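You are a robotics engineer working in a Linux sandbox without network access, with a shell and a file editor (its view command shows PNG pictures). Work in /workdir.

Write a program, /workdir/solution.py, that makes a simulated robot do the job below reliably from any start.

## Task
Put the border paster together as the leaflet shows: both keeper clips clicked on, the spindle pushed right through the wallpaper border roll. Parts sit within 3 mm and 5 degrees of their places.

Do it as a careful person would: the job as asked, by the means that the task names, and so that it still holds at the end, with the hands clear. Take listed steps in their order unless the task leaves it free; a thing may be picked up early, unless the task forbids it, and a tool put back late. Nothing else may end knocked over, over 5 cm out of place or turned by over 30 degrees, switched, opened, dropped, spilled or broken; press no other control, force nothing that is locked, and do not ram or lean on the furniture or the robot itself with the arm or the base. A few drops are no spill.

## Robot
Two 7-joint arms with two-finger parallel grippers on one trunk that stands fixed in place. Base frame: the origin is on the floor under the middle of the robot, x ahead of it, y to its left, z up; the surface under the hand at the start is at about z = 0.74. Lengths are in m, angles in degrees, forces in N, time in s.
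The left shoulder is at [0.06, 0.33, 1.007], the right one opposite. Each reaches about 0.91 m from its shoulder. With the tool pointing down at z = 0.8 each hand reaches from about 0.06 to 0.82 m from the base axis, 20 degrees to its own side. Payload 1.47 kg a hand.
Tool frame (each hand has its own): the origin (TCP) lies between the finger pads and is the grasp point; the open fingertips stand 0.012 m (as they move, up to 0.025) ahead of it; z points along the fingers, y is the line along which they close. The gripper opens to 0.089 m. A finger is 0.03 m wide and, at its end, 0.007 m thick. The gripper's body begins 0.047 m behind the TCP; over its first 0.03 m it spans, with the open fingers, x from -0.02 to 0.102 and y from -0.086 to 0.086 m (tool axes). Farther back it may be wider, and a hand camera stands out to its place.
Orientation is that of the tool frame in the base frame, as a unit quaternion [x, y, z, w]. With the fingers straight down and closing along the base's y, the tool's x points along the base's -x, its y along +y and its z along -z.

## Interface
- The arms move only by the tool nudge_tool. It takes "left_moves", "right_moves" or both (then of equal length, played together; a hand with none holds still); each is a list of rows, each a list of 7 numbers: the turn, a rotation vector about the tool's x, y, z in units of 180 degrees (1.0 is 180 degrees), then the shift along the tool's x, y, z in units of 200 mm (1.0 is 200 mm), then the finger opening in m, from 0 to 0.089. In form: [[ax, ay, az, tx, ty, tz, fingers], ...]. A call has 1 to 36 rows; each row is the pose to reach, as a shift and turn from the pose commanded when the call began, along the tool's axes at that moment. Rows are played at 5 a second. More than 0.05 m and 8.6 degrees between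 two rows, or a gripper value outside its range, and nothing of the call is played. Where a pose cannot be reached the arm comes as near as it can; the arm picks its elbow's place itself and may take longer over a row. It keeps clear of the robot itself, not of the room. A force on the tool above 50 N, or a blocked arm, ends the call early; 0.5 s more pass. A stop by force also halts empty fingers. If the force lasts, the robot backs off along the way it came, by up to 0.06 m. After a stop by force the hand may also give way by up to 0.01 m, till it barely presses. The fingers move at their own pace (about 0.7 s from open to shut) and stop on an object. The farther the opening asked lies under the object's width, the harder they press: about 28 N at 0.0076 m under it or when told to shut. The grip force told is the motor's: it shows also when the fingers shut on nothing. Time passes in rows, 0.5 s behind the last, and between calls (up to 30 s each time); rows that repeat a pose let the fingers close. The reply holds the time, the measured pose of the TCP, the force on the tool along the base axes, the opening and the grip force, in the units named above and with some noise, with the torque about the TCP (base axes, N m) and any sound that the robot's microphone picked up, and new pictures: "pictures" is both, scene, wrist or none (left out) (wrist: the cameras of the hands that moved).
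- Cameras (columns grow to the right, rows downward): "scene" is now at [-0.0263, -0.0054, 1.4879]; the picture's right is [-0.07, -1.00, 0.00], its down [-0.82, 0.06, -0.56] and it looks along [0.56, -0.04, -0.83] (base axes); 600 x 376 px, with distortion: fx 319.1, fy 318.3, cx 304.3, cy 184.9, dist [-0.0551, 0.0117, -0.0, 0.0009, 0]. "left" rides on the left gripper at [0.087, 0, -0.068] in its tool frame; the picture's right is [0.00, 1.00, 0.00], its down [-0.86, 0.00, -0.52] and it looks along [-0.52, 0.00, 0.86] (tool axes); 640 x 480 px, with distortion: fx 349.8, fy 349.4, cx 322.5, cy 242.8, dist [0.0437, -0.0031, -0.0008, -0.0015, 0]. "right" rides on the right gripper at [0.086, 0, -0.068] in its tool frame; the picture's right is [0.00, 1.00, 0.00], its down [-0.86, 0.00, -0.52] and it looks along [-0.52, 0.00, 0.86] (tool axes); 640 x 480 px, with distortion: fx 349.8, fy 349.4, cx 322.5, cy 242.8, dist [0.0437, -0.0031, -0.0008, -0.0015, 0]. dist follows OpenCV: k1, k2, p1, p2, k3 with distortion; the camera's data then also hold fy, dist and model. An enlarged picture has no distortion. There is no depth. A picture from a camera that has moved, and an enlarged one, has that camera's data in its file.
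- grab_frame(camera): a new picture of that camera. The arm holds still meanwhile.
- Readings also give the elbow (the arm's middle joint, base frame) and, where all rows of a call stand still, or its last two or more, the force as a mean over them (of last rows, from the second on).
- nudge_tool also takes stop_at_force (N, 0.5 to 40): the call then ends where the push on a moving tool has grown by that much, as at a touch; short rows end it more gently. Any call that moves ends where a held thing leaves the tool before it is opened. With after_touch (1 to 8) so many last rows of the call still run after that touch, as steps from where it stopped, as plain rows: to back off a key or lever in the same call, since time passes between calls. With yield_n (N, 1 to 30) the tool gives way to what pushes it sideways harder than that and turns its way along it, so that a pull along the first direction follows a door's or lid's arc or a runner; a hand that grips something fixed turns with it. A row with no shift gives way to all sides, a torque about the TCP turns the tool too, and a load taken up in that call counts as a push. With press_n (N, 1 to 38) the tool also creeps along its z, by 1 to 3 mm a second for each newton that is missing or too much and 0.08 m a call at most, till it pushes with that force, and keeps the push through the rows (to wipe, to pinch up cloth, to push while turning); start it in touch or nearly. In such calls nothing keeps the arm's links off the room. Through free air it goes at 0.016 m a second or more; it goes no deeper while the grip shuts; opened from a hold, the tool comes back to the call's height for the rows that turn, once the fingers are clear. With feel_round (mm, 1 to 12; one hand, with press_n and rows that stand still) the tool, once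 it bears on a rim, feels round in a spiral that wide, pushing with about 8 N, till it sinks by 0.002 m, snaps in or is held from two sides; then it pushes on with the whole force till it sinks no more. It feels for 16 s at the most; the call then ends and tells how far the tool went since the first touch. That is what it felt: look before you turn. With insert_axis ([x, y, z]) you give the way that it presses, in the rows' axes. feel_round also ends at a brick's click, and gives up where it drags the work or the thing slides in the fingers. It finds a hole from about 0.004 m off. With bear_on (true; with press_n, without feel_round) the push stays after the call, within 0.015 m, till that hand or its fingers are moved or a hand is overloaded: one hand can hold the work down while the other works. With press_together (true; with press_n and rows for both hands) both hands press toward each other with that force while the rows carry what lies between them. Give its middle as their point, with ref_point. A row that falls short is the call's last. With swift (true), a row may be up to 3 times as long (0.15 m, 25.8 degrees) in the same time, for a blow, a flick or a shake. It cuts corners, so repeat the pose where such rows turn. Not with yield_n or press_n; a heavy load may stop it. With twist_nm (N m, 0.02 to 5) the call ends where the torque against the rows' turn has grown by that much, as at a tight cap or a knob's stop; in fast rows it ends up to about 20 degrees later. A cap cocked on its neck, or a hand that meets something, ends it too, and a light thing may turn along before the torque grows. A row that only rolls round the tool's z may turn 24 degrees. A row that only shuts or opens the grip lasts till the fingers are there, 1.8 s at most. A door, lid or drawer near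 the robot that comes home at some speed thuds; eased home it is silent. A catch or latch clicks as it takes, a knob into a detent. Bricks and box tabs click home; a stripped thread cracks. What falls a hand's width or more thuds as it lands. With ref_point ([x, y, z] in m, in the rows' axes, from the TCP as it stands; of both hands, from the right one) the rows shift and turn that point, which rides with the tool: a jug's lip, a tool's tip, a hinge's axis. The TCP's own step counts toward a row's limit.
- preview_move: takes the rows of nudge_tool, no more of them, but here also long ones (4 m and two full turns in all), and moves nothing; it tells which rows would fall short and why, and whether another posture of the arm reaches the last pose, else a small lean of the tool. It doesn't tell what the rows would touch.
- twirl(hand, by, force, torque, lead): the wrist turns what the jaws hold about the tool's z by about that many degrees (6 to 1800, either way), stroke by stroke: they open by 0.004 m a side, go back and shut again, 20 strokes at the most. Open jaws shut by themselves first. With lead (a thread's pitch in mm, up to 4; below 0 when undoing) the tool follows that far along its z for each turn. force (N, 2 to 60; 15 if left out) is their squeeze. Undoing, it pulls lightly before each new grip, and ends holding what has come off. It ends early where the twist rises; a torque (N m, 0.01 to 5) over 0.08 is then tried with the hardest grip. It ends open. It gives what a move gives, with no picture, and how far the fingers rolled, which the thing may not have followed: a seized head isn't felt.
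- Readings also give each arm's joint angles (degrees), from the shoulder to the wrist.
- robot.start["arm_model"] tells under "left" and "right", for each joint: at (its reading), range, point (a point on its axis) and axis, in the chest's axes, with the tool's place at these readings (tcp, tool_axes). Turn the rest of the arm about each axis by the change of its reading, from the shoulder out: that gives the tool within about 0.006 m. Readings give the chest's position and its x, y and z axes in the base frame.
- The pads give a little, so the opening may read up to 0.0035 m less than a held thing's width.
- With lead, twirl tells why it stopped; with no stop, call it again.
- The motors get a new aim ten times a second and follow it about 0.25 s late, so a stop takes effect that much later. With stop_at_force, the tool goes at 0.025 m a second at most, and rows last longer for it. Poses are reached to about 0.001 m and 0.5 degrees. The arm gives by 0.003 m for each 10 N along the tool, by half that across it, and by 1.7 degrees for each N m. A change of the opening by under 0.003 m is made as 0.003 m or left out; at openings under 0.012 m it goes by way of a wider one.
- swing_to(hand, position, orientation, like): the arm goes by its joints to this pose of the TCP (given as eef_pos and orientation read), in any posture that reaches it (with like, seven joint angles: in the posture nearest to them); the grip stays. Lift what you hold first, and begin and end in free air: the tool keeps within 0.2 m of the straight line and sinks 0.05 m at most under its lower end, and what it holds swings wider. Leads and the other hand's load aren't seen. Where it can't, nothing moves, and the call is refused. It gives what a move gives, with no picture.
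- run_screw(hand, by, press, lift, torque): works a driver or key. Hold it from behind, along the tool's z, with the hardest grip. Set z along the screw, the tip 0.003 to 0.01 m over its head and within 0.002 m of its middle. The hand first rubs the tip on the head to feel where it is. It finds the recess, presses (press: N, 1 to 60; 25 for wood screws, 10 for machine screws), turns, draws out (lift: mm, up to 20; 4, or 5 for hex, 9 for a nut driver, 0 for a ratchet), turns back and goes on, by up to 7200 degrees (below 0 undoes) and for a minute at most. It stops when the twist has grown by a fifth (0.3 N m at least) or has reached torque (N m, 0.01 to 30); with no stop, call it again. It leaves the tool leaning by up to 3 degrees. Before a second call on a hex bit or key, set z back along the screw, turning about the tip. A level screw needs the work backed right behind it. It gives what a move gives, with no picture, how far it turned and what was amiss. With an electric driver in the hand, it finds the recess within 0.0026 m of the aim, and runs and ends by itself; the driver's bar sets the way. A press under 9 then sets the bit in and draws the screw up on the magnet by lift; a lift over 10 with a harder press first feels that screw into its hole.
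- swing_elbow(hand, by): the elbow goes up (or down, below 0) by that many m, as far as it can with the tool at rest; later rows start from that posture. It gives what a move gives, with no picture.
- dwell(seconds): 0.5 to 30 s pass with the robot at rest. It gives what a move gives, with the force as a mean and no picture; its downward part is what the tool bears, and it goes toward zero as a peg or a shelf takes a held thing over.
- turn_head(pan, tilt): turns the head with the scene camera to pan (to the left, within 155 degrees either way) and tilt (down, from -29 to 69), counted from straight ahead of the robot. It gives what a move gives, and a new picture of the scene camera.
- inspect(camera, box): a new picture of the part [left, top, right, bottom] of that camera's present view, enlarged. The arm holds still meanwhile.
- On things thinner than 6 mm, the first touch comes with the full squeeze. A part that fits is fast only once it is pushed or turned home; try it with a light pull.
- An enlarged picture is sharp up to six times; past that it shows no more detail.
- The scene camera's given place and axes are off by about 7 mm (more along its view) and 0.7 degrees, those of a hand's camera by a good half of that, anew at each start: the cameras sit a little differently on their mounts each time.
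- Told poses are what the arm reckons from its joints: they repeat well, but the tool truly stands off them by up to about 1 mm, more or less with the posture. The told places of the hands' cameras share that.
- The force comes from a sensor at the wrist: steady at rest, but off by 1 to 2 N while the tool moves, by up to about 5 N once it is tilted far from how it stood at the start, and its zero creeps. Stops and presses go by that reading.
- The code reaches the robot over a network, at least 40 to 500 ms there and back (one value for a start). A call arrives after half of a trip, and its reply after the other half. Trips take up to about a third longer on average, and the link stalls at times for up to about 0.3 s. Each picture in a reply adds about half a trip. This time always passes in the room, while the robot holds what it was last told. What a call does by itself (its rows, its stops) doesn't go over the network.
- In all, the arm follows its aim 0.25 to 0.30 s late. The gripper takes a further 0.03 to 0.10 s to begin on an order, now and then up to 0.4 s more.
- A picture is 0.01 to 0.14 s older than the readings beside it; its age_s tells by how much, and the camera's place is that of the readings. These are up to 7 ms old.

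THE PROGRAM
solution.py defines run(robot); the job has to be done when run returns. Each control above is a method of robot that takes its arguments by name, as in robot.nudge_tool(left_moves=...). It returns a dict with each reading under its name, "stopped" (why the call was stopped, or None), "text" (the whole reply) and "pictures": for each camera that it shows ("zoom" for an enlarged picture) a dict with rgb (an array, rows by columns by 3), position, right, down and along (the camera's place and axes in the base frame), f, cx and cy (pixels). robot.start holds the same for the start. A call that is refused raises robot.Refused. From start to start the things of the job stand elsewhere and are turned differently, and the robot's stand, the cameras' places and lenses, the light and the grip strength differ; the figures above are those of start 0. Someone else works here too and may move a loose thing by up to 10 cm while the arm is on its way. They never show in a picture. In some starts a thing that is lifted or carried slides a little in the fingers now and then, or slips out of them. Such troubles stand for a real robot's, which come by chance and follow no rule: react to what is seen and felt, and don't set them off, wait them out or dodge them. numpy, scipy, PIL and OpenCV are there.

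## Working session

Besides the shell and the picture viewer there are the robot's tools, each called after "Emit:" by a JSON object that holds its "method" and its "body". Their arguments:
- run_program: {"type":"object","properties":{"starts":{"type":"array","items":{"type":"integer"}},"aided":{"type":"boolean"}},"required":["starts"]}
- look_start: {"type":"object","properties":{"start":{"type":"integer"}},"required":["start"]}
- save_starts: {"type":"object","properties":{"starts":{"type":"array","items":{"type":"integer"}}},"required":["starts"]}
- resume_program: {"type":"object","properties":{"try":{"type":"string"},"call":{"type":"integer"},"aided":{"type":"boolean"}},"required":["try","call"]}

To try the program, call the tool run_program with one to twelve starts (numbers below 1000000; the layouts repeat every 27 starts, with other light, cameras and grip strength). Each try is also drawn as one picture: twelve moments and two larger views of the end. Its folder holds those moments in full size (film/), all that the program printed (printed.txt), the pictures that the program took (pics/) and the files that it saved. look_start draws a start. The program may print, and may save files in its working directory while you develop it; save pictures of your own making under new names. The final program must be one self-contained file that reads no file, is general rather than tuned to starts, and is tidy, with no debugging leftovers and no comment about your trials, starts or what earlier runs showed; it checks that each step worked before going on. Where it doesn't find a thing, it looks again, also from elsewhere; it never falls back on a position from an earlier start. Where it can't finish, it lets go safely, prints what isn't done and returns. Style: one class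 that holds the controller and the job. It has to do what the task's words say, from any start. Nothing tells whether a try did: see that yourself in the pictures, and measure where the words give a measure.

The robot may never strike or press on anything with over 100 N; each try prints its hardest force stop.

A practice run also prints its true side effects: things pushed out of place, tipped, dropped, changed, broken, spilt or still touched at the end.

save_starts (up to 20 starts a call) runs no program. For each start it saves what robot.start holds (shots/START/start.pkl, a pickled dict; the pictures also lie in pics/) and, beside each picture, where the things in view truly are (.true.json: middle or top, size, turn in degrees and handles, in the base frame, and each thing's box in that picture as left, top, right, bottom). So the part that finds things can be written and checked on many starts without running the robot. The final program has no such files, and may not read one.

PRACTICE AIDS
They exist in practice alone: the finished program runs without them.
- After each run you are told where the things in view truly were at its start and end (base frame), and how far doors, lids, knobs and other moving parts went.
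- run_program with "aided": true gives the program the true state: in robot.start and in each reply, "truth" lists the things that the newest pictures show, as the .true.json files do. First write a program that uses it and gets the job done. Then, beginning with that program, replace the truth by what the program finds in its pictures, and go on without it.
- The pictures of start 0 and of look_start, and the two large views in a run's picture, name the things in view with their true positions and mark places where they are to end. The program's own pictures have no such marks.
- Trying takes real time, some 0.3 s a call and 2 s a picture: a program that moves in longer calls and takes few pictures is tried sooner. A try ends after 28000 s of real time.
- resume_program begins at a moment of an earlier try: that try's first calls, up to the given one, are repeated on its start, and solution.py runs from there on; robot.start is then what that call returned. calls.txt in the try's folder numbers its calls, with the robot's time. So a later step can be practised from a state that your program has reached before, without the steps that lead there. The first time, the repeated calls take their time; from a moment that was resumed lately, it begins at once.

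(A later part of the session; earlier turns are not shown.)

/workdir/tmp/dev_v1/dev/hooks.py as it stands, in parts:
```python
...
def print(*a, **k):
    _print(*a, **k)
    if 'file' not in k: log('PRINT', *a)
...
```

```bash
cd /workdir; sed -n 1,520p dev/p6_job.py
```

```text
# ---------------------------------------------------------------- the job

class PasterJob:
    """Drives the robot through the leaflet's steps. A setback is raised as a RuntimeError."""

    def __init__(self, robot):
        self.robot = robot
        self.state = robot.start
        self.kinds = make_kinds()
        self.roster = {kind.name + suffix: kind for kind in self.kinds.values()
                       for suffix in ([""] if kind.count == 1 else [" 1", " 2"])}
        chest = np.array(self.state["chest position"])
        self.arms = {hand: make_arm(self.state["arm_model"][hand], chest) for hand in HANDS}
        self.aims = {hand: self.tool(hand) for hand in HANDS}
        self.openings = dict.fromkeys(HANDS, WIDE_OPEN)
        self.mounts = dict.fromkeys(HANDS, CAMERA_MOUNT)
        self.tints = {camera: table_tint(picture) for camera, picture in self.state["pictures"].items()}
        self.table = 0.74
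        self.things = {}
        self.held = None
        self.unloaded = np.zeros(3)
        self.active = None
        self.worktop = None
        self.barred = []
        self.refuted = []

    # ------------------------------------------------------------ readings

    def tool(self, hand):
        pose = shift(*self.state[hand + "_eef_pos"])
        pose[:3, :3] = Rotation.from_quat(self.state[hand + "_orientation"]).as_matrix()
        return pose

    def joints(self, hand):
        return np.array(self.state[hand + "_joint angles"])

    def opening(self, hand):
        return self.state[hand + "_opening"]

    def force(self, hand):
        return np.array(self.state[hand + "_contact_force"])

    @property
    def frame(self):
        return self.things["frame"]

    # ------------------------------------------------------------ moving

    def play(self, hand, poses, **options):
        """Plays tool poses as rows. Returns whether they ran to the end."""
        for first in range(0, len(poses), 36):
            batch, start = poses[first:first + 36], self.aims[hand]
            rows = [[*(untwist(inverse(start) @ pose) / ([np.pi] * 3 + [0.2] * 3)), self.openings[hand]]
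                    for pose in batch]
            self.state = self.robot.nudge_tool(**{hand + "_moves": np.array(rows).tolist()}, **options)
            self.aims[hand] = batch[-1]
            if self.state["stopped"]:
                # The commanded pose stays on the rows' line, as far along as the tool got.
                line = [start] + [pose for a, b in zip([start] + batch, batch) for pose in between(a, b, 0.3 * MM)]
                self.aims[hand] = min(line, key=lambda pose: gap_between(pose, self.tool(hand)))
            # A hand that has given way is no longer aimed where it was sent.
            if np.linalg.norm(self.force(hand)) < 2.5 and gap_between(self.aims[hand], self.tool(hand)) > 3 * MM:
                self.aims[hand] = self.tool(hand)
            self.check_held()
            if self.state["stopped"]:
                return False
        return True

    def glide(self, hand, pose, step=0.03):
        """A straight move through free air."""
        for _ in range(2):
            has_run = self.play(hand, between(self.aims[hand], pose, step))
            if gap_between(self.tool(hand), pose) < 4 * MM:
                return
            self.aims[hand] = self.tool(hand)
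            if not has_run:
                break
        raise RuntimeError("the arm did not get to its pose")

    def feel_to(self, hand, *poses, step=4 * MM, force=6):
        """Moves through the poses until something pushes back. Returns how far the tool is short of the last."""
        starts = (self.aims[hand],) + poses
        self.play(hand, [pose for a, b in zip(starts, poses) for pose in between(a, b, step)], stop_at_force=force)
        return np.linalg.norm((self.tool(hand) - poses[-1])[:3, 3])

    def feel_round(self, hand, force):
        """Lets the held part feel for its opening in a small spiral, and presses it down."""
        downward = (-self.aims[hand][2, :3]).tolist()
        self.play(hand, [self.aims[hand]] * 12, press_n=force, feel_round=3, insert_axis=downward)
        self.aims[hand] = self.tool(hand)

    def ease(self, hand):
        """Takes the push or pull off a hand that bears down on something or has hold of it."""
        for _ in range(5):
            if abs(self.force(hand)[2] - self.unloaded[2]) > 2.5:
                self.play(hand, [raised(self.aims[hand], 0.3 * MM * (self.force(hand) - self.unloaded)[2])] * 2)

    def press_till_snap(self, hand):
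        """Bears down harder and harder. Returns whether a snap was heard."""
        for _ in range(16):
            if "snap" not in self.state["text"] and self.force(hand)[2] - self.unloaded[2] < 29:
                self.play(hand, [raised(self.aims[hand], -1 * MM), raised(self.aims[hand], -2 * MM)])
        return "snap" in self.state["text"]

    def set_opening(self, hand, opening):
        self.openings[hand] = float(np.clip(opening, 0, WIDE_OPEN))
        self.play(hand, [self.aims[hand]] * 2)

    def close_on(self, hand, pinch):
        """Closes the fingers. Returns whether they stop at the width of the thing."""
        self.set_opening(hand, pinch.least - 0.012)
        return pinch.least - 4 * MM < self.opening(hand) < pinch.width + 2 * MM

    def check_held(self):
        if self.held and self.opening(self.held.hand) < self.held.pinch.least - 5 * MM:
            thing, pose = self.things[self.held.name], self.tool(self.held.hand) @ self.held.grip
            thing.pose = at(pose, [*pose[:2, 3], self.table])
            self.lose(thing)
            self.held = None
            raise RuntimeError(f"the {thing.name} slipped out of the fingers")

    def cloud(self, but=()):
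        """Points on all that stands about."""
        but = list(but) + ([self.held.name] if self.held else [])
        points = [apply(thing.pose, thing.kind.shape.skin) for name, thing in self.things.items() if name not in but]
        return np.vstack(points + [np.zeros((0, 3))])

    def room(self, tool, boxes, cloud):
        """The least gap between a hand's boxes and the table or the cloud."""
        return min(lowest(boxes, tool) - self.table, room_in(boxes, nearby(tool, cloud)))

    def path_room(self, hand, tools, cloud):
        """The least gap round the hand and its load along these tool poses."""
        boxes = hand_boxes(self.opening(hand), self.opening(hand))
        rooms = [self.room(tool, boxes, cloud) for tool in tools]
        if self.held and self.held.hand == hand:
            bounds = self.things[self.held.name].kind.shape.bounds
            rooms += [min(room_in(bounds, apply(inverse(tool @ self.held.grip), cloud)),
                          lowest(bounds, tool @ self.held.grip) - self.table) for tool in tools]
        return min(rooms)

    def swing_is_clear(self, hand, start, end, cloud):
        shares = np.linspace(0, 1, 3 + int(np.abs(end - start).max() / 5))
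        tools = [arm_chain(self.arms[hand], start + (end - start) * share)[0] for share in shares]
        heights = [tool[2, 3] for tool in tools]
        return min(heights) > min(heights[0], heights[-1]) - 0.04 and self.path_room(hand, tools, cloud) > 12 * MM

    def swing(self, hand, pose, joints):
        """Moves by the joints, a long way in two halves. Returns whether the hand arrived."""
        if np.abs(joints - self.joints(hand)).max() > 170:
            middle = (joints + self.joints(hand)) / 2
            if not self.swing(hand, arm_chain(self.arms[hand], middle)[0], middle):
                return False
        try:
            self.state = self.robot.swing_to(hand=hand, position=pose[:3, 3].tolist(), like=joints.tolist(),
                                             orientation=Rotation.from_matrix(pose[:3, :3]).as_quat().tolist())
        except self.robot.Refused:
            return False
        arrived = gap_between(self.tool(hand), pose) < 3 * MM
        self.aims[hand] = pose if arrived else self.tool(hand)
        self.check_held()
        return arrived

    def lifted(self, hand, pose, joints, height, cloud):
        """The pose brought up to a height, with its joint angles, or None. Out of reach, it nears the shoulder too."""
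        inward, by = unit((self.arms[hand].points[0] - pose[:3, 3]) * [1, 1, 0]), max(0, height - pose[2, 3])
        for slant in (0, 0.5, 1):
            high = shift(*(slant * by * inward)) @ raised(pose, by)
            near = posture(self.arms[hand], high, joints)
            if near is not None and (not slant or self.path_room(hand, between(pose, high, 0.01), cloud) > 3 * MM):
                return high, near
        return None

    def routes(self, hand, goal, joints, cloud):
        """Yields ways to the goal, the lowest first, as (pose, joint angles): up, across by swings, and down."""
        for detour, level in itertools.product((False, True), (0, 0.1, 0.14, 0.17, 0.2, 0.24, 0.29, 0.35)):
            start, height = (self.aims[hand], self.joints(hand)), self.table + level
            stops = [start if height <= start[0][2, 3] else self.lifted(hand, *start, height, cloud),
                     self.lifted(hand, goal, joints, height, cloud)]
            if all(stops) and detour:
                mean = (stops[0][1] + stops[1][1]) / 2
                middle = np.r_[mean[0] + mean[2], 0, 0, 115, 0, 65, mean[6]]
                pose = arm_chain(self.arms[hand], middle)[0]
                pose = raised(pose, max(height, min(start[0][2, 3], goal[2, 3])) - pose[2, 3])
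                stops.insert(1, self.lifted(hand, pose, middle, 0, cloud))
            if all(stops):
                yield stops

    def travel(self, hand, goal, joints=None):
        """Brings a hand to a pose in free air, clear of all that is known."""
        if self.active not in (None, hand):
            self.park(self.active)
        self.active = hand
        cloud = self.cloud()
        is_near = gap_between(self.aims[hand], goal) < 0.04
        if is_near and self.path_room(hand, between(self.aims[hand], goal, 0.01), cloud) > 0:
            return self.glide(hand, goal)
        for stops in self.routes(hand, goal, joints, cloud):
            if all(self.swing_is_clear(hand, a[1], b[1], cloud) for a, b in zip(stops, stops[1:])):
                if stops[0][0][2, 3] > self.aims[hand][2, 3] + 1 * MM:
                    self.glide(hand, stops[0][0], 0.02)
                if all(self.swing(hand, *stop) for stop in stops[1:]):
                    if stops[-1][0][2, 3] > goal[2, 3] + 1 * MM:
                        self.glide(hand, goal, 0.02)
                    return None
                if gap_between(self.aims[hand], stops[0][0]) > 5 * MM:
                    break
        self.barred.append((hand, goal))
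        raise RuntimeError("found no way for the arm")

    def park(self, hand):
        side = np.sign(self.arms[hand].points[0, 1])
        self.active = hand
        self.travel(hand, shift(0.36, side * 0.6, self.table + 0.3) @ turn("z", 180 + side * 42) @ DOWN)
        self.active = None

    # ------------------------------------------------------------ seeing

    def look(self, hand):
        """A picture from a hand's camera, with the fingers as screens."""
        picture = self.robot.grab_frame(camera=hand)["pictures"][hand]
        for thing in self.things.values():
            thing.view.layers.clear()
        # The camera's axes are told to more digits than the tool's.
        tool = at(told_pose(picture) @ inverse(CAMERA_MOUNT), self.state[hand + "_eef_pos"])
        doubt = ROUGH if self.mounts[hand] is CAMERA_MOUNT else SHARP
        view = make_view(picture, tool @ self.mounts[hand], doubt, self.tints[hand])
        view.tool = tool
        view.screens = [(finger_model(self.opening(hand)), tool), (link_model(self.opening(hand)), tool)]
        if self.held and self.held.hand == hand:
            self.things[self.held.name].pose = tool @ self.held.grip
        return view

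    def look_at(self, target, bearing, slope, distance, hands=None):
        """A picture of the target from about that side, or None if no arm can get there."""
        if hands is None:
            hands = sorted(HANDS, key=lambda hand: abs(self.arms[hand].points[0, 1] - target[1])
                           - 0.3 * (hand == self.active))
        cloud = self.cloud()
        for aside, steeper, hand in itertools.product((0, 25, -25, 50, -50), (0, 12, -12), hands):
            pose = camera_pose(np.array(target), bearing + aside, slope + steeper, distance)
            if posture(self.arms[hand], pose) is not None and self.path_room(hand, [pose], cloud) > 0.03:
                try:
                    self.travel(hand, pose)
                except RuntimeError:
                    continue
                if self.openings[hand] < WIDE_OPEN:
                    self.set_opening(hand, WIDE_OPEN)
                return self.look(hand)
        return None

    def others(self, name):
        """The things whose whereabouts are known, but for this one and what is fitted to it."""
        return [thing for key, thing in self.things.items() if key != name and not thing.lost
                and (thing.place is None or not (self.frame.lost or name == "frame"))]

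    def loose(self):
        return [thing for name, thing in self.things.items()
                if thing.place is None and not (self.held and self.held.name == name)]

    def fitted(self):
        return [thing for thing in self.things.values() if thing.place is not None]

    def unfound(self):
        return [name for name in self.roster if name not in self.things or self.things[name].lost]

    def move_frame_to(self, pose):
        self.frame.pose = pose
        for thing in self.fitted():
            thing.pose = pose @ thing.place

    def set_place(self, thing, place):
        """Notes that a part is fitted at a place in the frame, or with None that it is not."""
        thing.place, thing.lost, thing.was_fitted = place, False, True
        self.frame.kind.shape.riders = [(part.kind.shape, part.place) for part in self.fitted()]
        self.move_frame_to(self.frame.pose)

    def lose(self, thing):
        """Notes that a thing is to be searched for afresh, and that it may lie any way from now on."""
        thing.lost, thing.mishaps = True, thing.mishaps + (thing is not self.frame)

    def remeasure(self, view, thing):
        """Fits a loose thing anew. Returns whether the picture shows it where it was."""
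        others = self.others(thing.name)
        fit = settle([view], thing.kind, thing.pose, self.table, others, (4 if thing.view.doubt == SHARP else 10) * MM)
        mark_unexplained([view], others)
        if merit([view], thing.kind, fit) < 0:
            return False
        foot = apply(fit.pose, thing.kind.shape.corners)[:, 2].min() - self.table
        is_flat = not thing.kind.round and abs(foot) < 3 * MM and np.abs(fit.pose[2, :3]).max() > 0.998
        if view.doubt == thing.view.doubt == SHARP and not is_flat:
            both = settle([view, thing.view], thing.kind, fit.pose, self.table, others, 3 * MM)
            fit = both if both.share > 0.85 * fit.share else fit
        thing.pose, thing.view, thing.lost = fit.pose, view, False
        if thing.name == "frame":
            self.move_frame_to(fit.pose)
        return True

    def note(self, name, pose, view):
        new = SimpleNamespace(name=name, kind=self.roster[name], place=None, was_fitted=False, mishaps=0)
        thing = self.things.setdefault(name, new)
        thing.pose, thing.view, thing.lost = pose, view, False
        if name == "frame":
            self.move_frame_to(pose)

    def discover(self, views, names, earlier=()):
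        """Searches pictures for things. The best finds come first, as they may explain what others seemed to be."""
        fallen = [thing.name for thing in self.loose() if thing.mishaps and not thing.kind.round]
        while True:
            names = [name for name in names if name in self.unfound() and name not in ("leaflet", *fallen)]
            known, finds, taken = self.others(None), [], []
            mark_unexplained([*views, *earlier], known)
            for name, view in itertools.product({self.roster[name].name: name for name in names[::-1]}.values(), views):
                kind = self.roster[name]
                fit = find(view, [*views, *earlier], kind, self.table, known)
                if fit:
                    doubts = sum(sort is kind and np.linalg.norm((pose - fit.pose)[:3, 3]) < 0.03
                                 for sort, pose in self.refuted)
                    finds.append((fit.merit - 0.15 * doubts, name, fit))
            for _, name, fit in sorted(finds, key=lambda found: -found[0]):
                radius = self.roster[name].shape.radius
                if all(name != other and np.linalg.norm((fit.pose - pose)[:3, 3]) > max(radius, size)
                       for other, pose, size in taken):
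                    self.note(name, fit.pose, fit.view)
                taken.append((name, fit.pose, radius))
            if not finds:
                return

    def note_leaflet(self, views, margin):
        mark_unexplained(views, [self.frame])
        pose = find_leaflet(views, self.frame.pose)
        if pose is not None:
            self.note("leaflet", pose @ shift(y=-margin), views[0])

    def take_stock(self, views):
        """Finds all things in a set of pictures, the large ones first."""
        self.note_leaflet(views, 0)
        self.discover(views, ["rest"])
        self.discover(views, self.roster)

    def observe(self, view, wanted=None, earlier=()):
        """Brings the loose things in a picture up to date, and looks in it for those that are missing."""
        for thing in [thing for thing in self.loose() if not (thing.lost and thing.mishaps)]:
            shown = share_shown(view, thing.kind.shape, thing.pose, self.others(thing.name))
            if (shown > 0.5 or thing.name == wanted) and thing.name != "leaflet" and not self.remeasure(view, thing):
                if not thing.lost and (shown > 0.8 or thing.name == wanted):
                    thing.lost = True
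                    self.refuted.append((thing.kind, thing.pose))
        self.discover([view], self.roster, earlier)

    def search(self, name):
        """Looks for a thing where it was last seen, then all over the table. Returns whether it is found."""
        middle = self.frame.pose[:2, 3] if "frame" in self.things else np.array([0.5, 0.0])
        spots = [middle + aside for aside in itertools.product((-0.14, 0.1), (-0.48, -0.24, 0, 0.2, 0.4))]
        looks = [(spot, *side) for side in ((180, 75), (80, 60), (-80, 60)) for spot in spots]
        if name in self.things:
            start = self.things[name].pose[:2, 3]
            near = sorted(spots, key=lambda spot: np.linalg.norm(spot - start))[:4]
            looks = ([(start, 180, 80), (start, 90, 60), (start, -90, 60), (start, 180, 55)]
                     + [(spot, 135, 70) for spot in near] + looks)
        views = []
        for spot, bearing, slope in looks:
            view = name in self.unfound() and self.look_at([*spot, self.table], bearing, slope, 0.32)
            if view:
                self.observe(view, name, views[-4:])
                views = views[-7:] + [view]
                if len(views) > 2 and name != "frame" and name in self.unfound():
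                    mark_unexplained(views, self.others(name))
                    fit = find_tumbled(views, self.roster[name], self.table, self.others(name))
                    if fit:
                        self.note(name, self.same_way_up(name, fit.pose), fit.view)
        return name not in self.unfound()

    def same_way_up(self, name, pose):
        """A clip looks alike on both faces, so it is taken to lie as nearly as it did before."""
        before = self.things[name].pose if name in self.things else np.eye(4)
        return pose @ FACES[3] if self.roster[name].name == "clip" and pose[:3, 2] @ before[:3, 2] < 0 else pose

    def find_frame(self):
        """Finds the frame and the leaflet behind it with the head camera, the arms out of its way."""
        for hand in HANDS:
            self.glide(hand, raised(self.aims[hand], max(0, self.table + 0.33 - self.aims[hand][2, 3])))
            self.park(hand)
        (pan, tilt), views = self.state["head pan, tilt"], []
        for more_pan, more_tilt in ((0, 0), (0, -12), (25, -5), (-25, -5)):
            if "frame" not in self.things:
                picture = self.robot.turn_head(pan=pan + more_pan, tilt=tilt + more_tilt)["pictures"]["scene"]
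                views.append(make_view(picture, told_pose(picture), ROUGH, self.tints["scene"]))
                self.discover(views[-1:], ["frame"])
        if not self.search("frame"):
            raise RuntimeError("the frame is nowhere to be seen")
        for view in views[::-1]:
            if "leaflet" not in self.things:
                self.note_leaflet([view], 0.02)

    def calibrate(self, hand):
        """Finds how a camera sits on its hand, from views of the frame and of the fingers."""
        sightings = []
        for bearing, slope in ((-100, 55), (100, 55), (180, 85), (50, 70), (-50, 70), (180, 55)):
            middle = self.frame.pose[:3, 3] + [0, 0, 0.04]
            view = len(sightings) < 4 and self.look_at(middle, bearing, slope, 0.27, [hand])
            if view:
                self.observe_frame(view)
                fit = fit_edges([view], self.frame.kind.shape, self.frame.pose, [0.7 * DEG] * 3 + [8 * MM] * 3, 6 * MM)
                if fit.share > 0.5:
                    sightings.append((view, inverse(view.pose) @ fit.pose))
        if len(sightings) < 3:
            raise RuntimeError("the frame is not where it was seen")
        self.mounts[hand], pose = solve_mount(sightings, self.frame.pose)
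        self.table = pose[2, 3]
        self.move_frame_to(pose)

    def observe_frame(self, view):
        self.frame.lost = not self.remeasure(view, self.frame)
        self.discover([view], ["frame"])

    def survey(self):
        """Looks over the table from above and notes where things may be set down."""
        spots = ((0.06, 0.32), (-0.16, 0.3), (-0.16, 0.04), (0.07, 0), (0.07, -0.26), (-0.16, -0.19), (-0.1, -0.42))
        views = [self.look_at(self.frame.pose[:3, 3] + [ahead, aside, 0], 180, 80, 0.38) for ahead, aside in spots]
        # What the cameras saw before they were calibrated is found anew.
        self.things = {name: thing for name, thing in self.things.items() if name in ("frame", "leaflet")}
        self.take_stock([view for view in views if view is not None])
        corners = [apply(thing.pose, thing.kind.shape.corners)[:, :2]
                   for thing in self.things.values() if thing.name != "pot"]
        self.worktop = ConvexHull(np.vstack(corners)).equations

    # ------------------------------------------------------------ planning

    def stance(self, hand, tools, pinch, gaps, cloud):
        """Cost, finger gap and joint angles for working at the first of these tool poses, or None."""
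        if any(other == hand and gap_between(pose, at(tools[0], pose[:3, 3])) < 0.01
               and np.linalg.norm((pose - tools[0])[:2, 3]) < 0.02 for other, pose in self.barred):
            return None
        joints = None
        for rank, gap in enumerate(gaps):
            boxes, room = hand_boxes(min(pinch.width + gap, WIDE_OPEN), pinch.width), np.inf
            # At the narrowest gap the lower finger of a leaning hand may touch the table; it rises as it closes.
            sunk = max(0, self.table - lowest(boxes, tools[0]))
            if sunk > 12 * MM * min(abs(tools[0][2, 1]), 0.36) * (gap == gaps[-1]):
                continue
            if joints is None:
                joints = posture(self.arms[hand], tools[0])
                if joints is None or leeway(self.arms[hand], solve_joints(self.arms[hand], tools[-1], joints)) < 7:
                    return None
            for tool in tools:
                room = min(room, room_in(boxes, nearby(tool, cloud)))
                if room < 0:
                    break
            if room >= 0:
                cost = rank + sunk / MM + max(0, 3 - room / MM) / 3 + max(0, 25 - leeway(self.arms[hand], joints)) / 15
                return SimpleNamespace(cost=cost, gap=gap, sunk=sunk, joints=joints, tool=tools[0])
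        return None

    def best_stance(self, hand, poses, way, grip, pinch, gaps, cloud):
        """The cheapest stance for a grip among a thing's (cost, pose) choices; way makes the poses the tool passes."""
        best = None
        for cost, pose in poses:
            if best is None or cost < best.cost:
                found = self.stance(hand, way(pose @ inverse(grip)), pinch, gaps, cloud)
                if found and (best is None or found.cost + cost < best.cost):
                    best, found.pose, found.cost = found, pose, found.cost + cost
        return best

    def way_up(self, tool):
        tools = [backed(tool, by) for by in (0, 0.02, 0.045, 0.07)]
        top = raised(tools[-1], max(0, self.table + 0.085 - tool[2, 3]))
        return tools + [raised(tool, 0.03)] * bool(abs(tool[2, 1]) > 0.1) + [top]

    def way_out(self, tool):
        out = [shift(*(by * self.frame.pose[:3, 0])) @ tool for by in np.linspace(0, SPINDLE_RUN, 8)]
        return out + self.way_up(out[-1])[1:]

    def is_covered(self, thing, but=()):
        """Whether another loose part lies over the thing."""
        points = apply(thing.pose, thing.kind.shape.skin[::3])
        return any(hidden(thing.pose[:3, 3] + [0, 0, 10], points, other.kind.shape, other.pose, 1.5 * MM).any()
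                   for other in self.loose() if other.kind.pinches and other.name not in ("frame", thing.name, *but)
                   and other.pose[2, 3] > thing.pose[2, 3] + 5 * MM)

    def picks(self, thing, goals=(), but=(), is_fetch=False):
        """Yields the ways to pick a thing up, the plainest grips first. They keep off the table at a goal.

        A thing that is only fetched, to be gripped anew, may be taken by a less sure grip too.
        """
        if self.is_covered(thing, but):
            return
        cloud, starts = self.cloud([thing.name, *but]), leans(thing.kind, thing.pose)
        cloud = cloud[np.linalg.norm(cloud[:, :2] - thing.pose[:2, 3], axis=1) < 0.35]
        choices, may_be_rough = grips(thing.kind, starts[0][1]), is_fetch and not thing.kind.round
        if may_be_rough and thing.mishaps:
            choices += rough_grips(thing.kind, thing.pose)
        for cost, pinch, grip in choices:
            boxes = hand_boxes(pinch.width + PUT_GAPS[-1], pinch.width)
            if not goals or any(lowest(boxes, goal @ inverse(grip)) > self.table for _, goal in goals):
                for hand, arm in self.arms.items():
                    tipped = tippings(thing.pose, grip, pinch, self.table, arm.points[0]) if may_be_rough else []
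                    pick = self.best_stance(hand, starts + tipped, self.way_up, grip, pinch, PICK_GAPS, cloud)
                    if pick and (is_fetch or not pick.sunk):
                        yield SimpleNamespace(cost=cost, hand=hand, name=thing.name, pinch=pinch, grip=grip, pick=pick)

    def plan(self, thing, goals, way, picks=None):
        """The best hand and grip to take a thing to one of the goals, (cost, pose) each; or None."""
        cloud, best = self.cloud([thing.name]), None
        for pick in (self.picks(thing, goals) if picks is None else picks) if goals else ():
            plan = SimpleNamespace(**vars(pick))
            if best and plan.cost > best.cost:
                break
            plan.cost += plan.pick.cost + 0.4 * (plan.hand != self.active)
            if best is None or plan.cost < best.cost:
                plan.put = self.best_stance(plan.hand, goals, way, plan.grip, plan.pinch, PUT_GAPS, cloud)
                if plan.put and (best is None or plan.cost + plan.put.cost < best.cost):
                    best, plan.cost = plan, plan.cost + plan.put.cost
        return best

    def goals_in_frame(self, kind, place):
        """The poses in which a part is at its place, and the way that it comes there."""
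        pose = self.frame.pose @ place
```

```bash
cd /workdir; sed -n 521,1022p dev/p6_job.py
```

```text
        goals = alike(kind, pose)
        if kind.name != "spindle":
            return goals, self.way_up
        cloud = self.cloud([name for name, thing in self.things.items()
                            if thing.place is not None or name in ("frame", "spindle", "roll")])
        lane = np.array([[(0, -1, -15), (101 + SPINDLE_RUN / MM + 8, 17, 200)]]) * MM
        return goals if room_in(lane, apply(inverse(pose), cloud)) > 0 else [], self.way_out

    def plan_fitting(self, thing, place):
        plan = self.plan(thing, *self.goals_in_frame(thing.kind, place))
        if plan:
            plan.place = inverse(self.frame.pose) @ plan.put.pose
        return plan

    def has_access(self, kind, place):
        """Whether a hand could bring such a part to its place, with the frame where it stands."""
        goals, way = self.goals_in_frame(kind, place)
        cloud = self.cloud([thing.name for thing in self.loose() if thing.kind is kind])
        return bool(goals) and any(self.best_stance(hand, goals, way, grip, pinch, PUT_GAPS, cloud)
                                   for cost, pinch, grip in grips(kind, goals[0][1]) if cost < 5 for hand in HANDS)

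    def is_in_frame(self, thing):
        spot = apply(inverse(self.frame.pose), thing.pose[:3, 3])[:2]
        return bool(np.all(np.abs(spot) < self.frame.kind.shape.bounds[0, 1, :2]))

    def on_worktop(self, points):
        return (points[:, :2] @ self.worktop[:, :2].T + self.worktop[:, 2]).max() < 0

    def free_poses(self, thing, lie):
        """Poses to set a thing down in, the handiest first: in the rest's notches, then on open spots of the table."""
        shape, poses = thing.kind.shape, []
        if REST_AXLE_Z * MM in thing.kind.axle_heights and "rest" in self.things:
            cloud = cKDTree(self.cloud([thing.name, "rest"]))
            for y, yaw in itertools.product(REST_NOTCHES, (0, 180)):
                pose = self.things["rest"].pose @ shift(0, y * MM, REST_AXLE_Z * MM) @ turn("z", yaw)
                pose = pose @ shift(x=8 * MM * (thing.name == "spindle"))
                if cloud.query(apply(pose, shape.skin[::5]))[0].min() > 6 * MM:
                    poses.append(pose)
        cloud, spots = cKDTree(self.cloud([thing.name])[:, :2]), []
        xs, ys = np.arange(-0.24, 0.2, 0.03), np.arange(-0.48, 0.49, 0.03)
        for x, y, yaw in itertools.product(xs, ys, range(0, 360, 90)):
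            pose = shift(x, y) @ shift(*self.frame.pose[:2, 3]) @ turn("z", heading(self.frame.pose[:, 0]) + yaw) @ lie
            if self.on_worktop(apply(pose, shape.bounds[0] + np.sign(shape.bounds[0]) * 0.015)):
                room = cloud.query(apply(pose, shape.skin[::len(shape.skin) // 30])[:, :2])[0].min()
                reach = min(abs(np.linalg.norm((pose[:3, 3] - arm.points[0])[:2]) - 0.45) for arm in self.arms.values())
                if room > 0.025:
                    distance = np.linalg.norm((pose - thing.pose)[:2, 3])
                    spots.append((max(0, 0.085 - room) * 5 + reach + distance / 2, pose))
        for _, pose in sorted(spots, key=lambda spot: spot[0]):
            if len(poses) < 24 and all(gap_between(pose, other) > 0.08 for other in poses):
                poses.append(pose)
        return poses

    def helpful_pose(self, thing, lie, helps):
        """A pose to set a thing down in, such that helps() holds afterwards; or None."""
        start, poses = thing.pose, self.free_poses(thing, lie)
        if not poses:
            return None
        picks = list(itertools.islice(self.picks(thing, alike(thing.kind, poses[0]), is_fetch=True), 400))
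        for pose in poses:
            if self.plan(thing, alike(thing.kind, pose), self.way_up, picks):
                thing.pose = pose
                is_helpful = helps()
                thing.pose = start
                if is_helpful:
                    return pose
        return None

    # ------------------------------------------------------------ handling

    def take(self, name, planner):
        """Grips a thing by the plan that the planner makes from a close look. Returns that plan."""
        plan, hand = planner(self.things[name]), None
        for looks in range(4):
            if plan is None:
                raise RuntimeError(f"found no way to take the {name}")
            if plan.hand == hand and gap_between(backed(plan.pick.tool, 0.07), self.aims[hand]) < 0.03:
                break
            hand = plan.hand
            self.travel(hand, backed(plan.pick.tool, 0.07), plan.pick.joints)
            self.set_opening(hand, plan.pinch.width + plan.pick.gap)
            if looks < 3:
                self.observe(self.look(hand), name)
                if self.things[name].lost:
                    raise RuntimeError(f"the {name} is not where it was seen")
                plan = planner(self.things[name])
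        self.openings[hand] = min(plan.pinch.width + plan.pick.gap, WIDE_OPEN)
        self.glide(hand, backed(plan.pick.tool, 0.055))
        if self.feel_to(hand, plan.pick.tool) < 4 * MM:
            if self.close_on(hand, plan.pinch):
                grip = inverse(self.tool(hand)) @ plan.pick.pose
                plan.grip = at(plan.grip, [grip[0, 3], plan.grip[1, 3], grip[2, 3]])
                self.held = plan
                return plan
            self.set_opening(hand, plan.pinch.width + plan.pick.gap)
        self.glide(hand, backed(plan.pick.tool, 0.07))
        self.lose(self.things[name])
        raise RuntimeError(f"the fingers missed the {name}")

    def lift(self):
        """Lifts the held part clear. One that is gripped amiss or is caught is let go."""
        held, thing, planned = self.held, self.things[self.held.name], self.held.grip
        self.measure_held()
        offset, held.grip = np.linalg.norm((held.grip @ inverse(planned))[:3, 3]), planned
        if (held.is_astray or offset > 6 * MM) and held.pinch.axis is not None and thing.mishaps < 2:
            self.let_go(held.pick.gap)
            self.lose(thing)
            raise RuntimeError(f"the {held.name} was gripped amiss")
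        if self.feel_to(held.hand, raised(self.aims[held.hand], 0.03), step=5 * MM, force=10) > 8 * MM:
            self.barred.append((held.hand, held.pick.tool))
            self.feel_to(held.hand, held.pick.tool)
            self.let_go(held.pick.gap)
            raise RuntimeError(f"the {held.name} is caught")

    def let_go(self, gap):
        held, self.held = self.held, None
        self.things[held.name].pose = self.tool(held.hand) @ held.grip
        self.set_opening(held.hand, held.pinch.width + gap)
        self.glide(held.hand, backed(self.aims[held.hand], 0.02), 0.01)
        self.glide(held.hand, backed(self.aims[held.hand], 0.04))

    def measure_held(self):
        """Measures how the part lies in the fingers. Returns the picture."""
        held, thing = self.held, self.things[self.held.name]
        view = self.look(held.hand)
        fit = fit_held(view, thing.kind, held.grip, self.others(held.name))
        grip, held.is_astray = inverse(view.tool) @ fit.pose, fit.share < 0.5 and fit.count > 60
        # Little of the spindle shows, so the grip as it was taken holds unless it has plainly slid.
        knob = shift(*held.pinch.point)
        if held.name != "spindle" or gap_between(grip @ knob, held.grip @ knob) > 4.5 * MM:
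            thing.pose, held.grip = view.tool @ grip, grip
        return view

    def measure_frame(self, view):
        """Measures the frame in the picture that shows the part too, so that the camera's errors cancel."""
        fit = settle([view], self.frame.kind, self.frame.pose, self.table, self.others("frame"))
        if fit.share > 0.4 and fit.count > 150:
            self.move_frame_to(fit.pose)
        elif fit.count > 300:
            self.frame.lost = True
            raise RuntimeError("the frame is not where it was seen")

    def set_down(self, pose, joints):
        """Sets the held thing down softly at a pose on the table or the rest."""
        held = self.held
        self.travel(held.hand, raised(pose, 0.055) @ inverse(held.grip), joints)
        self.measure_held()
        short = self.feel_to(held.hand, *(raised(pose, up) @ inverse(held.grip) for up in (0.04, -0.002)), force=4)
        self.let_go(PUT_GAPS[0])
        if short > 8 * MM or held.is_astray or held.pinch.axis is None:
            self.lose(self.things[held.name])

    def set_aside(self, thing, pose):
        def planner(part):
            goals = alike(part.kind, pose)
            return self.plan(part, goals, self.way_up, self.picks(part, goals, is_fetch=True))

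        plan = self.take(thing.name, planner)
        self.lift()
        self.set_down(plan.put.pose, plan.put.joints)
        self.observe(self.look(plan.hand), thing.name)

    def held_at(self, place, up=0.0, out=0.0):
        """The tool pose that holds the part at its place in the frame, or off it."""
        return self.frame.pose @ shift(x=out, z=up) @ place @ inverse(self.held.grip)

    def is_at(self, kind, pose, place, distance, degrees):
        error = untwist(inverse(self.frame.pose @ place) @ pose)
        return np.linalg.norm(error[3:]) < distance and np.linalg.norm(error[int(kind.round):3]) < degrees * DEG

    def hover(self, plan, out=0.0):
        """Carries the part high over the frame and measures both there. Returns its height over its place."""
        thing = self.things[plan.name]
        high = max(thing.kind.lead + 0.012, 0.115 - apply(plan.place, thing.kind.shape.corners)[:, 2].min())
        self.travel(plan.hand, self.held_at(plan.place, high, out), plan.put.joints)
        self.measure_frame(self.measure_held())
        self.unloaded = self.force(plan.hand)
        boxes = hand_boxes(plan.pinch.width + plan.put.gap, plan.pinch.width)
        if self.room(self.held_at(plan.place), boxes, self.cloud()) < -2 * MM or (plan.is_astray and thing.mishaps < 2):
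            raise RuntimeError(f"the {plan.name} has slid in the fingers")
        return high

    def lag(self, hand):
        """The level shift that makes up for how far the arm stands beside its aim."""
        return shift(*np.clip((self.aims[hand] - self.tool(hand))[:2, 3], -2 * MM, 2 * MM))

    def lower_in(self, plan):
        """Lowers the held part into its place in the frame; a clip is pressed on till it snaps."""
        hand, thing = plan.hand, self.things[plan.name]
        lead, is_clip, high = thing.kind.lead, thing.kind.name == "clip", self.hover(plan)
        if high > lead + 0.03:
            self.feel_to(hand, *(self.held_at(plan.place, up) for up in (high - 0.01, lead + 0.012)), step=5 * MM)
            self.measure_frame(self.measure_held())
        offsets = ((0, 0), (0, 0), (0.7, 0), (-0.7, 0), (0, 1.2), (0, -1.2), (1.4, 0), (-1.4, 0))
        for attempt, (x, y) in enumerate(offsets):
            place = shift(x * MM, y * MM) @ plan.place
            if self.feel_to(hand, *(self.held_at(place, lead + up) for up in (0.008, 0.003)), step=3 * MM) > 8 * MM:
                break
            way = [self.lag(hand) @ self.held_at(place, up) for up in (lead + 0.0025, 0.002 if is_clip else -0.0015)]
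            self.feel_to(hand, *way, step=(1.5 if is_clip else 3) * MM, force=14 if is_clip else 6)
            if (attempt or not is_clip) and (self.tool(hand) - self.held_at(place))[2, 3] > 5 * MM:
                self.feel_round(hand, 8)
            is_low = (self.tool(hand) - self.held_at(place))[2, 3] < 6 * MM
            if is_clip:
                has_snapped = is_low and self.press_till_snap(hand)
                self.ease(hand)
                if has_snapped:
                    return None
            self.measure_frame(self.measure_held())
            # Heights are hard to see from so near, the bright rod's most of all; the part is checked again once let go.
            slack = {"rod": 5.5, "clip": 2.5}.get(thing.kind.name, 3.5) * MM
            is_home = self.is_at(thing.kind, thing.pose, plan.place, slack, 4)
            if is_home and not is_clip:
                return None
            self.play(hand, between(self.aims[hand], raised(self.aims[hand], 0.005), 1 * MM))
            if is_home and self.force(hand)[2] - self.unloaded[2] < -5:
                return self.ease(hand)
            if is_home:
                # A clip looks alike on both faces, but only snaps one way up.
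                self.feel_to(hand, self.held_at(plan.place, 0.001))
                plan.grip = plan.grip @ FACES[3]
                self.let_go(plan.put.gap)
                raise RuntimeError(f"the {plan.name} is upside down")
            self.feel_to(hand, self.held_at(plan.place, lead + 0.012), force=10)
            self.measure_frame(self.measure_held())
        raise RuntimeError(f"the {plan.name} does not go into its place")

    def push_through(self, plan):
        """Pushes the held spindle through both walls and the roll, giving way to what presses it from aside."""
        hand, thing = plan.hand, self.things[plan.name]
        high = self.hover(plan, SPINDLE_RUN)
        self.feel_to(hand, self.held_at(plan.place, high - 0.01, SPINDLE_RUN), self.held_at(plan.place, 0, SPINDLE_RUN),
                     step=5 * MM)
        self.measure_frame(self.measure_held())
        knob, self.unloaded, out, give = shift(x=0.095), self.force(hand), SPINDLE_RUN, np.zeros(3)
        steer, reached = np.zeros(2), SPINDLE_RUN
        for aside in ((0, 0), (0, 0), (1.3, 0), (-1.3, 0), (2.6, 0), (-2.6, 0), (0, 1), (0, -1),
                      (0, 0), (0.7, 0), (-0.7, 0)):
            pitch, yaw = steer + np.array(aside) * (1 if reached == SPINDLE_RUN else 0.4)
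            swivel = knob @ turn("y", pitch) @ turn("z", yaw) @ inverse(knob)
            place = shift(*plan.place[:3, 3]) @ swivel @ at(plan.place, 0)
            for goal in [goal for goal in (0.15, 0.1, 0.05, 0.03, 0.01, -0.001) if goal < out - 0.001]:
                way = [self.held_at(shift(*give) @ place, 0, far) for far in (out, goal)]
                short, out = self.feel_to(hand, *way, step=3 * MM, force=7), goal
                give += (self.force(hand) - self.unloaded) @ self.frame.pose[:3, :3] * [0, 0.12 * MM, 0.25 * MM]
                if short > 4 * MM:
                    break
            self.measure_frame(self.measure_held())
            out = (inverse(self.frame.pose @ plan.place) @ thing.pose)[0, 3]
            # A spindle that twice stops just short of home has its knob against the wall.
            if out < 1.5 * MM or max(out, reached) < 4.5 * MM:
                return
            if out < reached - 0.02 or out < 4.5 * MM:
                steer, reached = np.array([pitch, yaw]), out
            out, give = min(out + 0.01, SPINDLE_RUN), give * [0, 0, 0.5]
            self.feel_to(hand, self.held_at(shift(*give) @ place, 0, out), force=10)
        self.feel_to(hand, self.held_at(place, 0, SPINDLE_RUN), force=10)
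        raise RuntimeError("the spindle does not go through")

    def is_seen_at(self, thing, place, views):
        """Whether pictures show a part at this place in the frame. In doubt it is looked at from other sides too."""
        for bearing in (120, -120, None):
            if views:
                self.measure_frame(views[-1])
                pose, others = self.frame.pose @ place, self.others(thing.name)
                fit = fit_edges(views, thing.kind.shape, pose, [3 * DEG] * 3 + [2 * MM] * 3, 3 * MM, screens_of(others))
                if (fit.share > 0.74 - 0.04 * len(views) and colour_share(views, thing.kind, pose, others) > 0.3
                        and self.is_at(thing.kind, fit.pose, place, 3 * MM, 5)):
                    return True
            view = bearing and self.look_at((self.frame.pose @ place)[:3, 3], bearing, 60, 0.24)
            views = views + [view] if view else views
        return False

    def check_fitted(self, thing):
        if not self.is_seen_at(thing, thing.place, [self.look(self.active)]):
            self.set_place(thing, None)
            self.lose(thing)
            raise RuntimeError(f"the {thing.name} did not stay at its place")

    def fit_part(self, thing, place):
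        plan = self.take(thing.name, lambda thing: self.plan_fitting(thing, place))
        self.lift()
        (self.push_through if thing.name == "spindle" else self.lower_in)(plan)
        self.set_place(thing, plan.place)
        self.let_go(plan.put.gap)

    # ------------------------------------------------------------ making room

    def can_be_righted(self, thing):
        """Whether a tumbled part could be set upright on the spot."""
        lie = shift(*thing.pose[:2, 3]) @ laid(thing.kind, FACES[0], self.table + TUMBLE_DROP)
        return self.plan(thing, [(0, lie @ turn("z", yaw)) for yaw in range(0, 360, 45)], self.way_up)

    def clear_way(self, thing, place):
        """Moves the part, or one that hems it in, so that it can be fitted. Returns whether that was possible."""
        floor = self.table + TUMBLE_DROP * is_tumbled(thing)
        options = [(thing, resting(thing.kind, floor)[0], lambda: self.plan_fitting(thing, place))]
        if not next(self.picks(thing), None):
            options += [(other, resting(other.kind, self.table)[0], lambda: next(self.picks(thing), None))
                        for other in self.loose() if other.kind.pinches and other.name not in ("frame", thing.name)
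                        and np.linalg.norm((other.pose - thing.pose)[:2, 3]) < 0.2
                        and next(self.picks(thing, but=[other.name]), None)]
        # What cannot be set upright at once goes by way of another face, or first comes out into the open as it lies.
        if is_tumbled(thing):
            lies = [laid(thing.kind, face, floor) for face in (FACES[2:3] if thing.name == "wiper" else FACES[1:])]
            options += [(thing, lie, lambda: self.can_be_righted(thing)) for lie in lies[:2]]
            options += [(thing, lie, lambda: True) for lie in lies[::-1]]
        for moved, lie, helps in options:
            pose = self.helpful_pose(moved, lie, helps)
            if pose is not None:
                self.set_aside(moved, pose)
                return True
        return False

    def plan_handover(self, thing):
        """A plan for one hand to hold a part up by an end, with the other hand's grip on its other end; or None."""
        def offset(grip):
            """How far along the part a square grip lies."""
            return inverse(grip)[0, 3] * (abs(grip[0, 0]) > 0.99)

        for giver, taker in (HANDS, HANDS[::-1]):
            meeting = meeting_pose(thing.pose, -np.sign(self.arms[taker].points[0, 1]), self.table + 0.22)
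            picks = [pick for pick in self.picks(thing) if pick.hand == giver and abs(offset(pick.grip)) > 0.025]
            plan = self.plan(thing, [(0, meeting)], lambda tool: [tool], picks)
            for _, pinch, grip in grips(thing.kind, meeting) if plan else ():
                is_other_end = offset(grip) * offset(plan.grip) < 0 and abs(offset(grip) - offset(plan.grip)) > 0.07
                if pinch.axis == 1 and is_other_end:
                    tool = meeting @ inverse(grip)
                    if self.stance(taker, [tool, tool @ shift(z=-0.09)], pinch, PICK_GAPS, np.zeros((0, 3))):
                        plan.next = SimpleNamespace(hand=taker, name=thing.name, pinch=pinch, grip=grip)
                        return plan
        return None

    def hand_over(self, thing):
        """Sets a wiper that lies on its side upright, which takes both hands. Returns whether that was done."""
        if thing.name != "wiper" or not is_tumbled(thing) or not self.plan_handover(thing):
            return False
        first = self.take(thing.name, self.plan_handover)
        second, cloud = first.next, self.cloud()
        spots = self.free_poses(thing, resting(thing.kind, self.table)[0])
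        stances = (self.best_stance(second.hand, alike(thing.kind, pose), self.way_up, second.grip, second.pinch,
                                    PUT_GAPS, cloud) for pose in spots)
        second.pick = next(filter(None, stances), None)
        if second.pick is None:
            raise RuntimeError(f"found no spot for the {thing.name}")
        self.lift()
        self.travel(first.hand, first.put.tool, first.put.joints)
        self.measure_held()
        tool, self.active = thing.pose @ inverse(second.grip), None
        self.travel(second.hand, tool @ shift(z=-0.09))
        self.set_opening(second.hand, second.pinch.width + PICK_GAPS[0])
        has_hold = self.feel_to(second.hand, tool) < 4 * MM and self.close_on(second.hand, second.pinch)
        self.held, self.active = (second, first.hand) if has_hold else (first, second.hand)
        self.set_opening(self.active, 0.045)
        self.glide(self.active, self.aims[self.active] @ shift(z=-0.09), 0.02)
        if not has_hold:
            raise RuntimeError(f"the other hand missed the {thing.name}")
        self.set_down(second.pick.pose, second.pick.joints)
        return True

    def plan_drag(self, pinch, path):
        """A hand and grip to drag the frame along a path given in its own axes, or None."""
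        poses = [self.frame.pose @ step for step in path]
        cloud = self.cloud([name for name, thing in self.things.items() if thing.place is not None or name == "frame"])
        choices = [grip for _, choice, grip in grips(self.frame.kind, poses[0]) if choice is pinch]
        for grip, hand in itertools.product(choices[:6], HANDS):
            tools = [pose @ inverse(grip) for pose in poses]
            pick = self.stance(hand, self.way_up(tools[0]), pinch, PICK_GAPS[1:], self.cloud(["frame"]))
            joints, boxes = pick and pick.joints, hand_boxes(0.03, pinch.width)
            for tool in tools + self.way_up(tools[-1]):
                if leeway(self.arms[hand], joints) < 10 or self.room(tool, boxes, cloud) < 5 * MM:
                    break
                joints = solve_joints(self.arms[hand], tool, joints)
            else:
                pick.pose = poses[0]
                return SimpleNamespace(hand=hand, name="frame", pinch=pinch, grip=grip, pick=pick)
        return None

    def choose_drag(self, steps):
        """The shortest drag after which the places of these steps can all be got at."""
        start = self.frame.pose
        cloud = self.cloud([name for name, thing in self.things.items() if thing.place is not None or name == "frame"])
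        cloud = cloud[np.linalg.norm(cloud[:, :2] - start[:2, 3], axis=1) < 0.4][::2]
        body = np.array([[(-92, -1, -10), (92, 106, 115)]]) * MM
        pinches = [pinch for pinch in self.frame.kind.pinches if self.plan_drag(pinch, [np.eye(4)])]
        for pinch, path in itertools.islice(drags(pinches), 1000):
            if self.on_worktop(apply(start @ path[-1], self.frame.kind.shape.corners)) and all(
                    room_in(body, apply(inverse(start @ step), cloud)) > 0.01 for step in path[::-1]):
                self.move_frame_to(start @ path[-1])
                is_helpful = all(self.has_access(kind, place) for kind, place in steps[::-1])
                self.move_frame_to(start)
                if is_helpful and self.plan_drag(pinch, path):
                    return pinch, path
        raise RuntimeError("found no better spot for the frame")

    def drag_frame(self, steps):
        pinch, path = self.choose_drag(steps)
        plan = self.take("frame", lambda frame: self.plan_drag(pinch, path))
        tools = [self.frame.pose @ step @ inverse(plan.grip) for step in path]
        self.play(plan.hand, [pose for a, b in zip(tools, tools[1:]) for pose in between(a, b, 3 * MM)])
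        self.move_frame_to(self.tool(plan.hand) @ plan.grip)
        self.let_go(plan.pick.gap)
        self.observe(self.look(plan.hand), "frame")

    # ------------------------------------------------------------ the steps

    def advance(self, steps):
        """Does one thing toward the first of the steps. Returns whether that step is done."""
        kind, place = steps[0]
        if not self.search("frame"):
            raise RuntimeError("the frame is nowhere to be seen")
        for thing in self.fitted():
            if np.allclose(thing.place[:3, 3], place[:3, 3]):
                self.check_fitted(thing)
                return True
        # A part that was lost over its place may have dropped right into it.
        for thing in self.loose():
            is_over_place = np.linalg.norm((thing.pose - self.frame.pose @ place)[:2, 3]) < 0.02
            if thing.kind is kind and thing.lost and is_over_place and self.is_seen_at(thing, place, []):
                self.note(thing.name, self.frame.pose @ place, thing.view)
                if kind.name != "clip" or thing.was_fitted:
                    self.set_place(thing, place)
                    return True
        names = [name for name, sort in self.roster.items()
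                 if sort is kind and (name not in self.things or self.things[name].place is None)]
        if not any([self.search(name) for name in names]):
            raise RuntimeError(f"the {kind.name} is nowhere to be seen")
        # The frame is moved only when that is needed, and before the loose roll lies in it.
        ahead = steps[:2] if kind.name == "roll" else steps[:1]
        if not all(self.has_access(*step) for step in ahead):
            self.drag_frame(ahead)
            return False
        parts = [thing for thing in self.loose() if thing.kind is kind and not thing.lost]
        parts = [thing for thing in parts if self.is_in_frame(thing)] or parts
        plans = [plan for plan in (self.plan_fitting(thing, place) for thing in parts if not is_tumbled(thing)) if plan]
        if plans:
            self.fit_part(self.things[min(plans, key=lambda plan: plan.cost).name], place)
        elif not any(self.hand_over(thing) or self.clear_way(thing, place) for thing in parts):
            for thing in parts:
                thing.lost = True
            raise RuntimeError(f"found no way to take the {kind.name}")
        return False

    def put_back(self):
        """Returns what the hand holds to where it was taken from. What sticks fast is let go where it is."""
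        held = self.held
        if held is None:
            return
        if held.name != "frame" and self.feel_to(held.hand, raised(self.aims[held.hand], 0.03), force=8) < 5 * MM:
            self.set_down(held.pick.pose, held.pick.joints)
        else:
            self.ease(held.hand)
            self.let_go(PUT_GAPS[-1])

    def attempt(self, action, *arguments):
        """Runs an action. Returns its result, or None after a setback."""
        try:
            return action(*arguments) or False
        except (RuntimeError, ValueError, cv2.error, self.robot.Refused) as setback:
            print(f"Setback: {setback}.")
            return None

    def prepare(self):
        if "frame" not in self.things:
            self.find_frame()
        for hand in HANDS[::-1]:
            if self.mounts[hand] is CAMERA_MOUNT and self.search("frame"):
                self.calibrate(hand)
        self.survey()
        return True

    def work(self, steps):
        """Does the steps in their order. Returns those that are left."""
        tries = 0
        while steps and tries < 14:
            tries += 1
            outcome = None if self.attempt(self.put_back) is None else self.attempt(self.advance, steps)
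            if outcome:
                steps, tries = steps[1:], 0
            elif outcome is None:
                # Whatever went wrong may have shifted the frame, so it is looked at anew.
                self.frame.lost = True
        return steps

    def run(self):
        steps = [(self.kinds[name], place) for name, place in make_steps()]
        if any(self.attempt(self.prepare) for _ in range(3)):
            # The wiper and the rod only lie in their slots, so they are checked once more at the end.
            steps = self.work(steps) or self.work([step for step in steps if step[0].name in ("wiper", "rod")])
        self.finish(steps)

    def finish(self, steps):
        """Frees the hands and tells how things stand."""
        if self.attempt(self.put_back) is None and self.held:
            self.attempt(self.let_go, PUT_GAPS[0])
        if self.active:
            self.attempt(self.park, self.active)
        print("Not done: " + ", ".join(kind.name for kind, _ in steps) if steps else "The paster is put together.")


def run(robot):
    PasterJob(robot).run()
```

```bash
cd /workdir; python3 - <<'E'
import ast,re
src=open('solution.py').read()
t=ast.parse(src)
names=set()
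for n in ast.walk(t):
    if isinstance(n,(ast.FunctionDef,ast.ClassDef)): names.add(n.name)
for n in t.body:
    if isinstance(n,ast.Assign):
        for x in ast.walk(n.targets[0]):
            if isinstance(x,ast.Name): names.add(x.id)
for n in sorted(names):
    c=len(re.findall(r'\b'+n+r'\b',src))
    if c<2: print('unused',n)
print([n.name for n in ast.walk(t) if isinstance(n,ast.ClassDef)])
print(re.findall(r'open\(|pickle|truth|imwrite|np\.save|np\.load|sleep',src))
E
python3 -m pyflakes solution.py 2>&1 | head; cp solution.py dev/final_v2.py; md5sum solution.py
```

```text
unused __init__
['PasterJob']
[]
python3.13: No module named pyflakes
7d085c52a6a3770e99470e7f49d16605  solution.py
```

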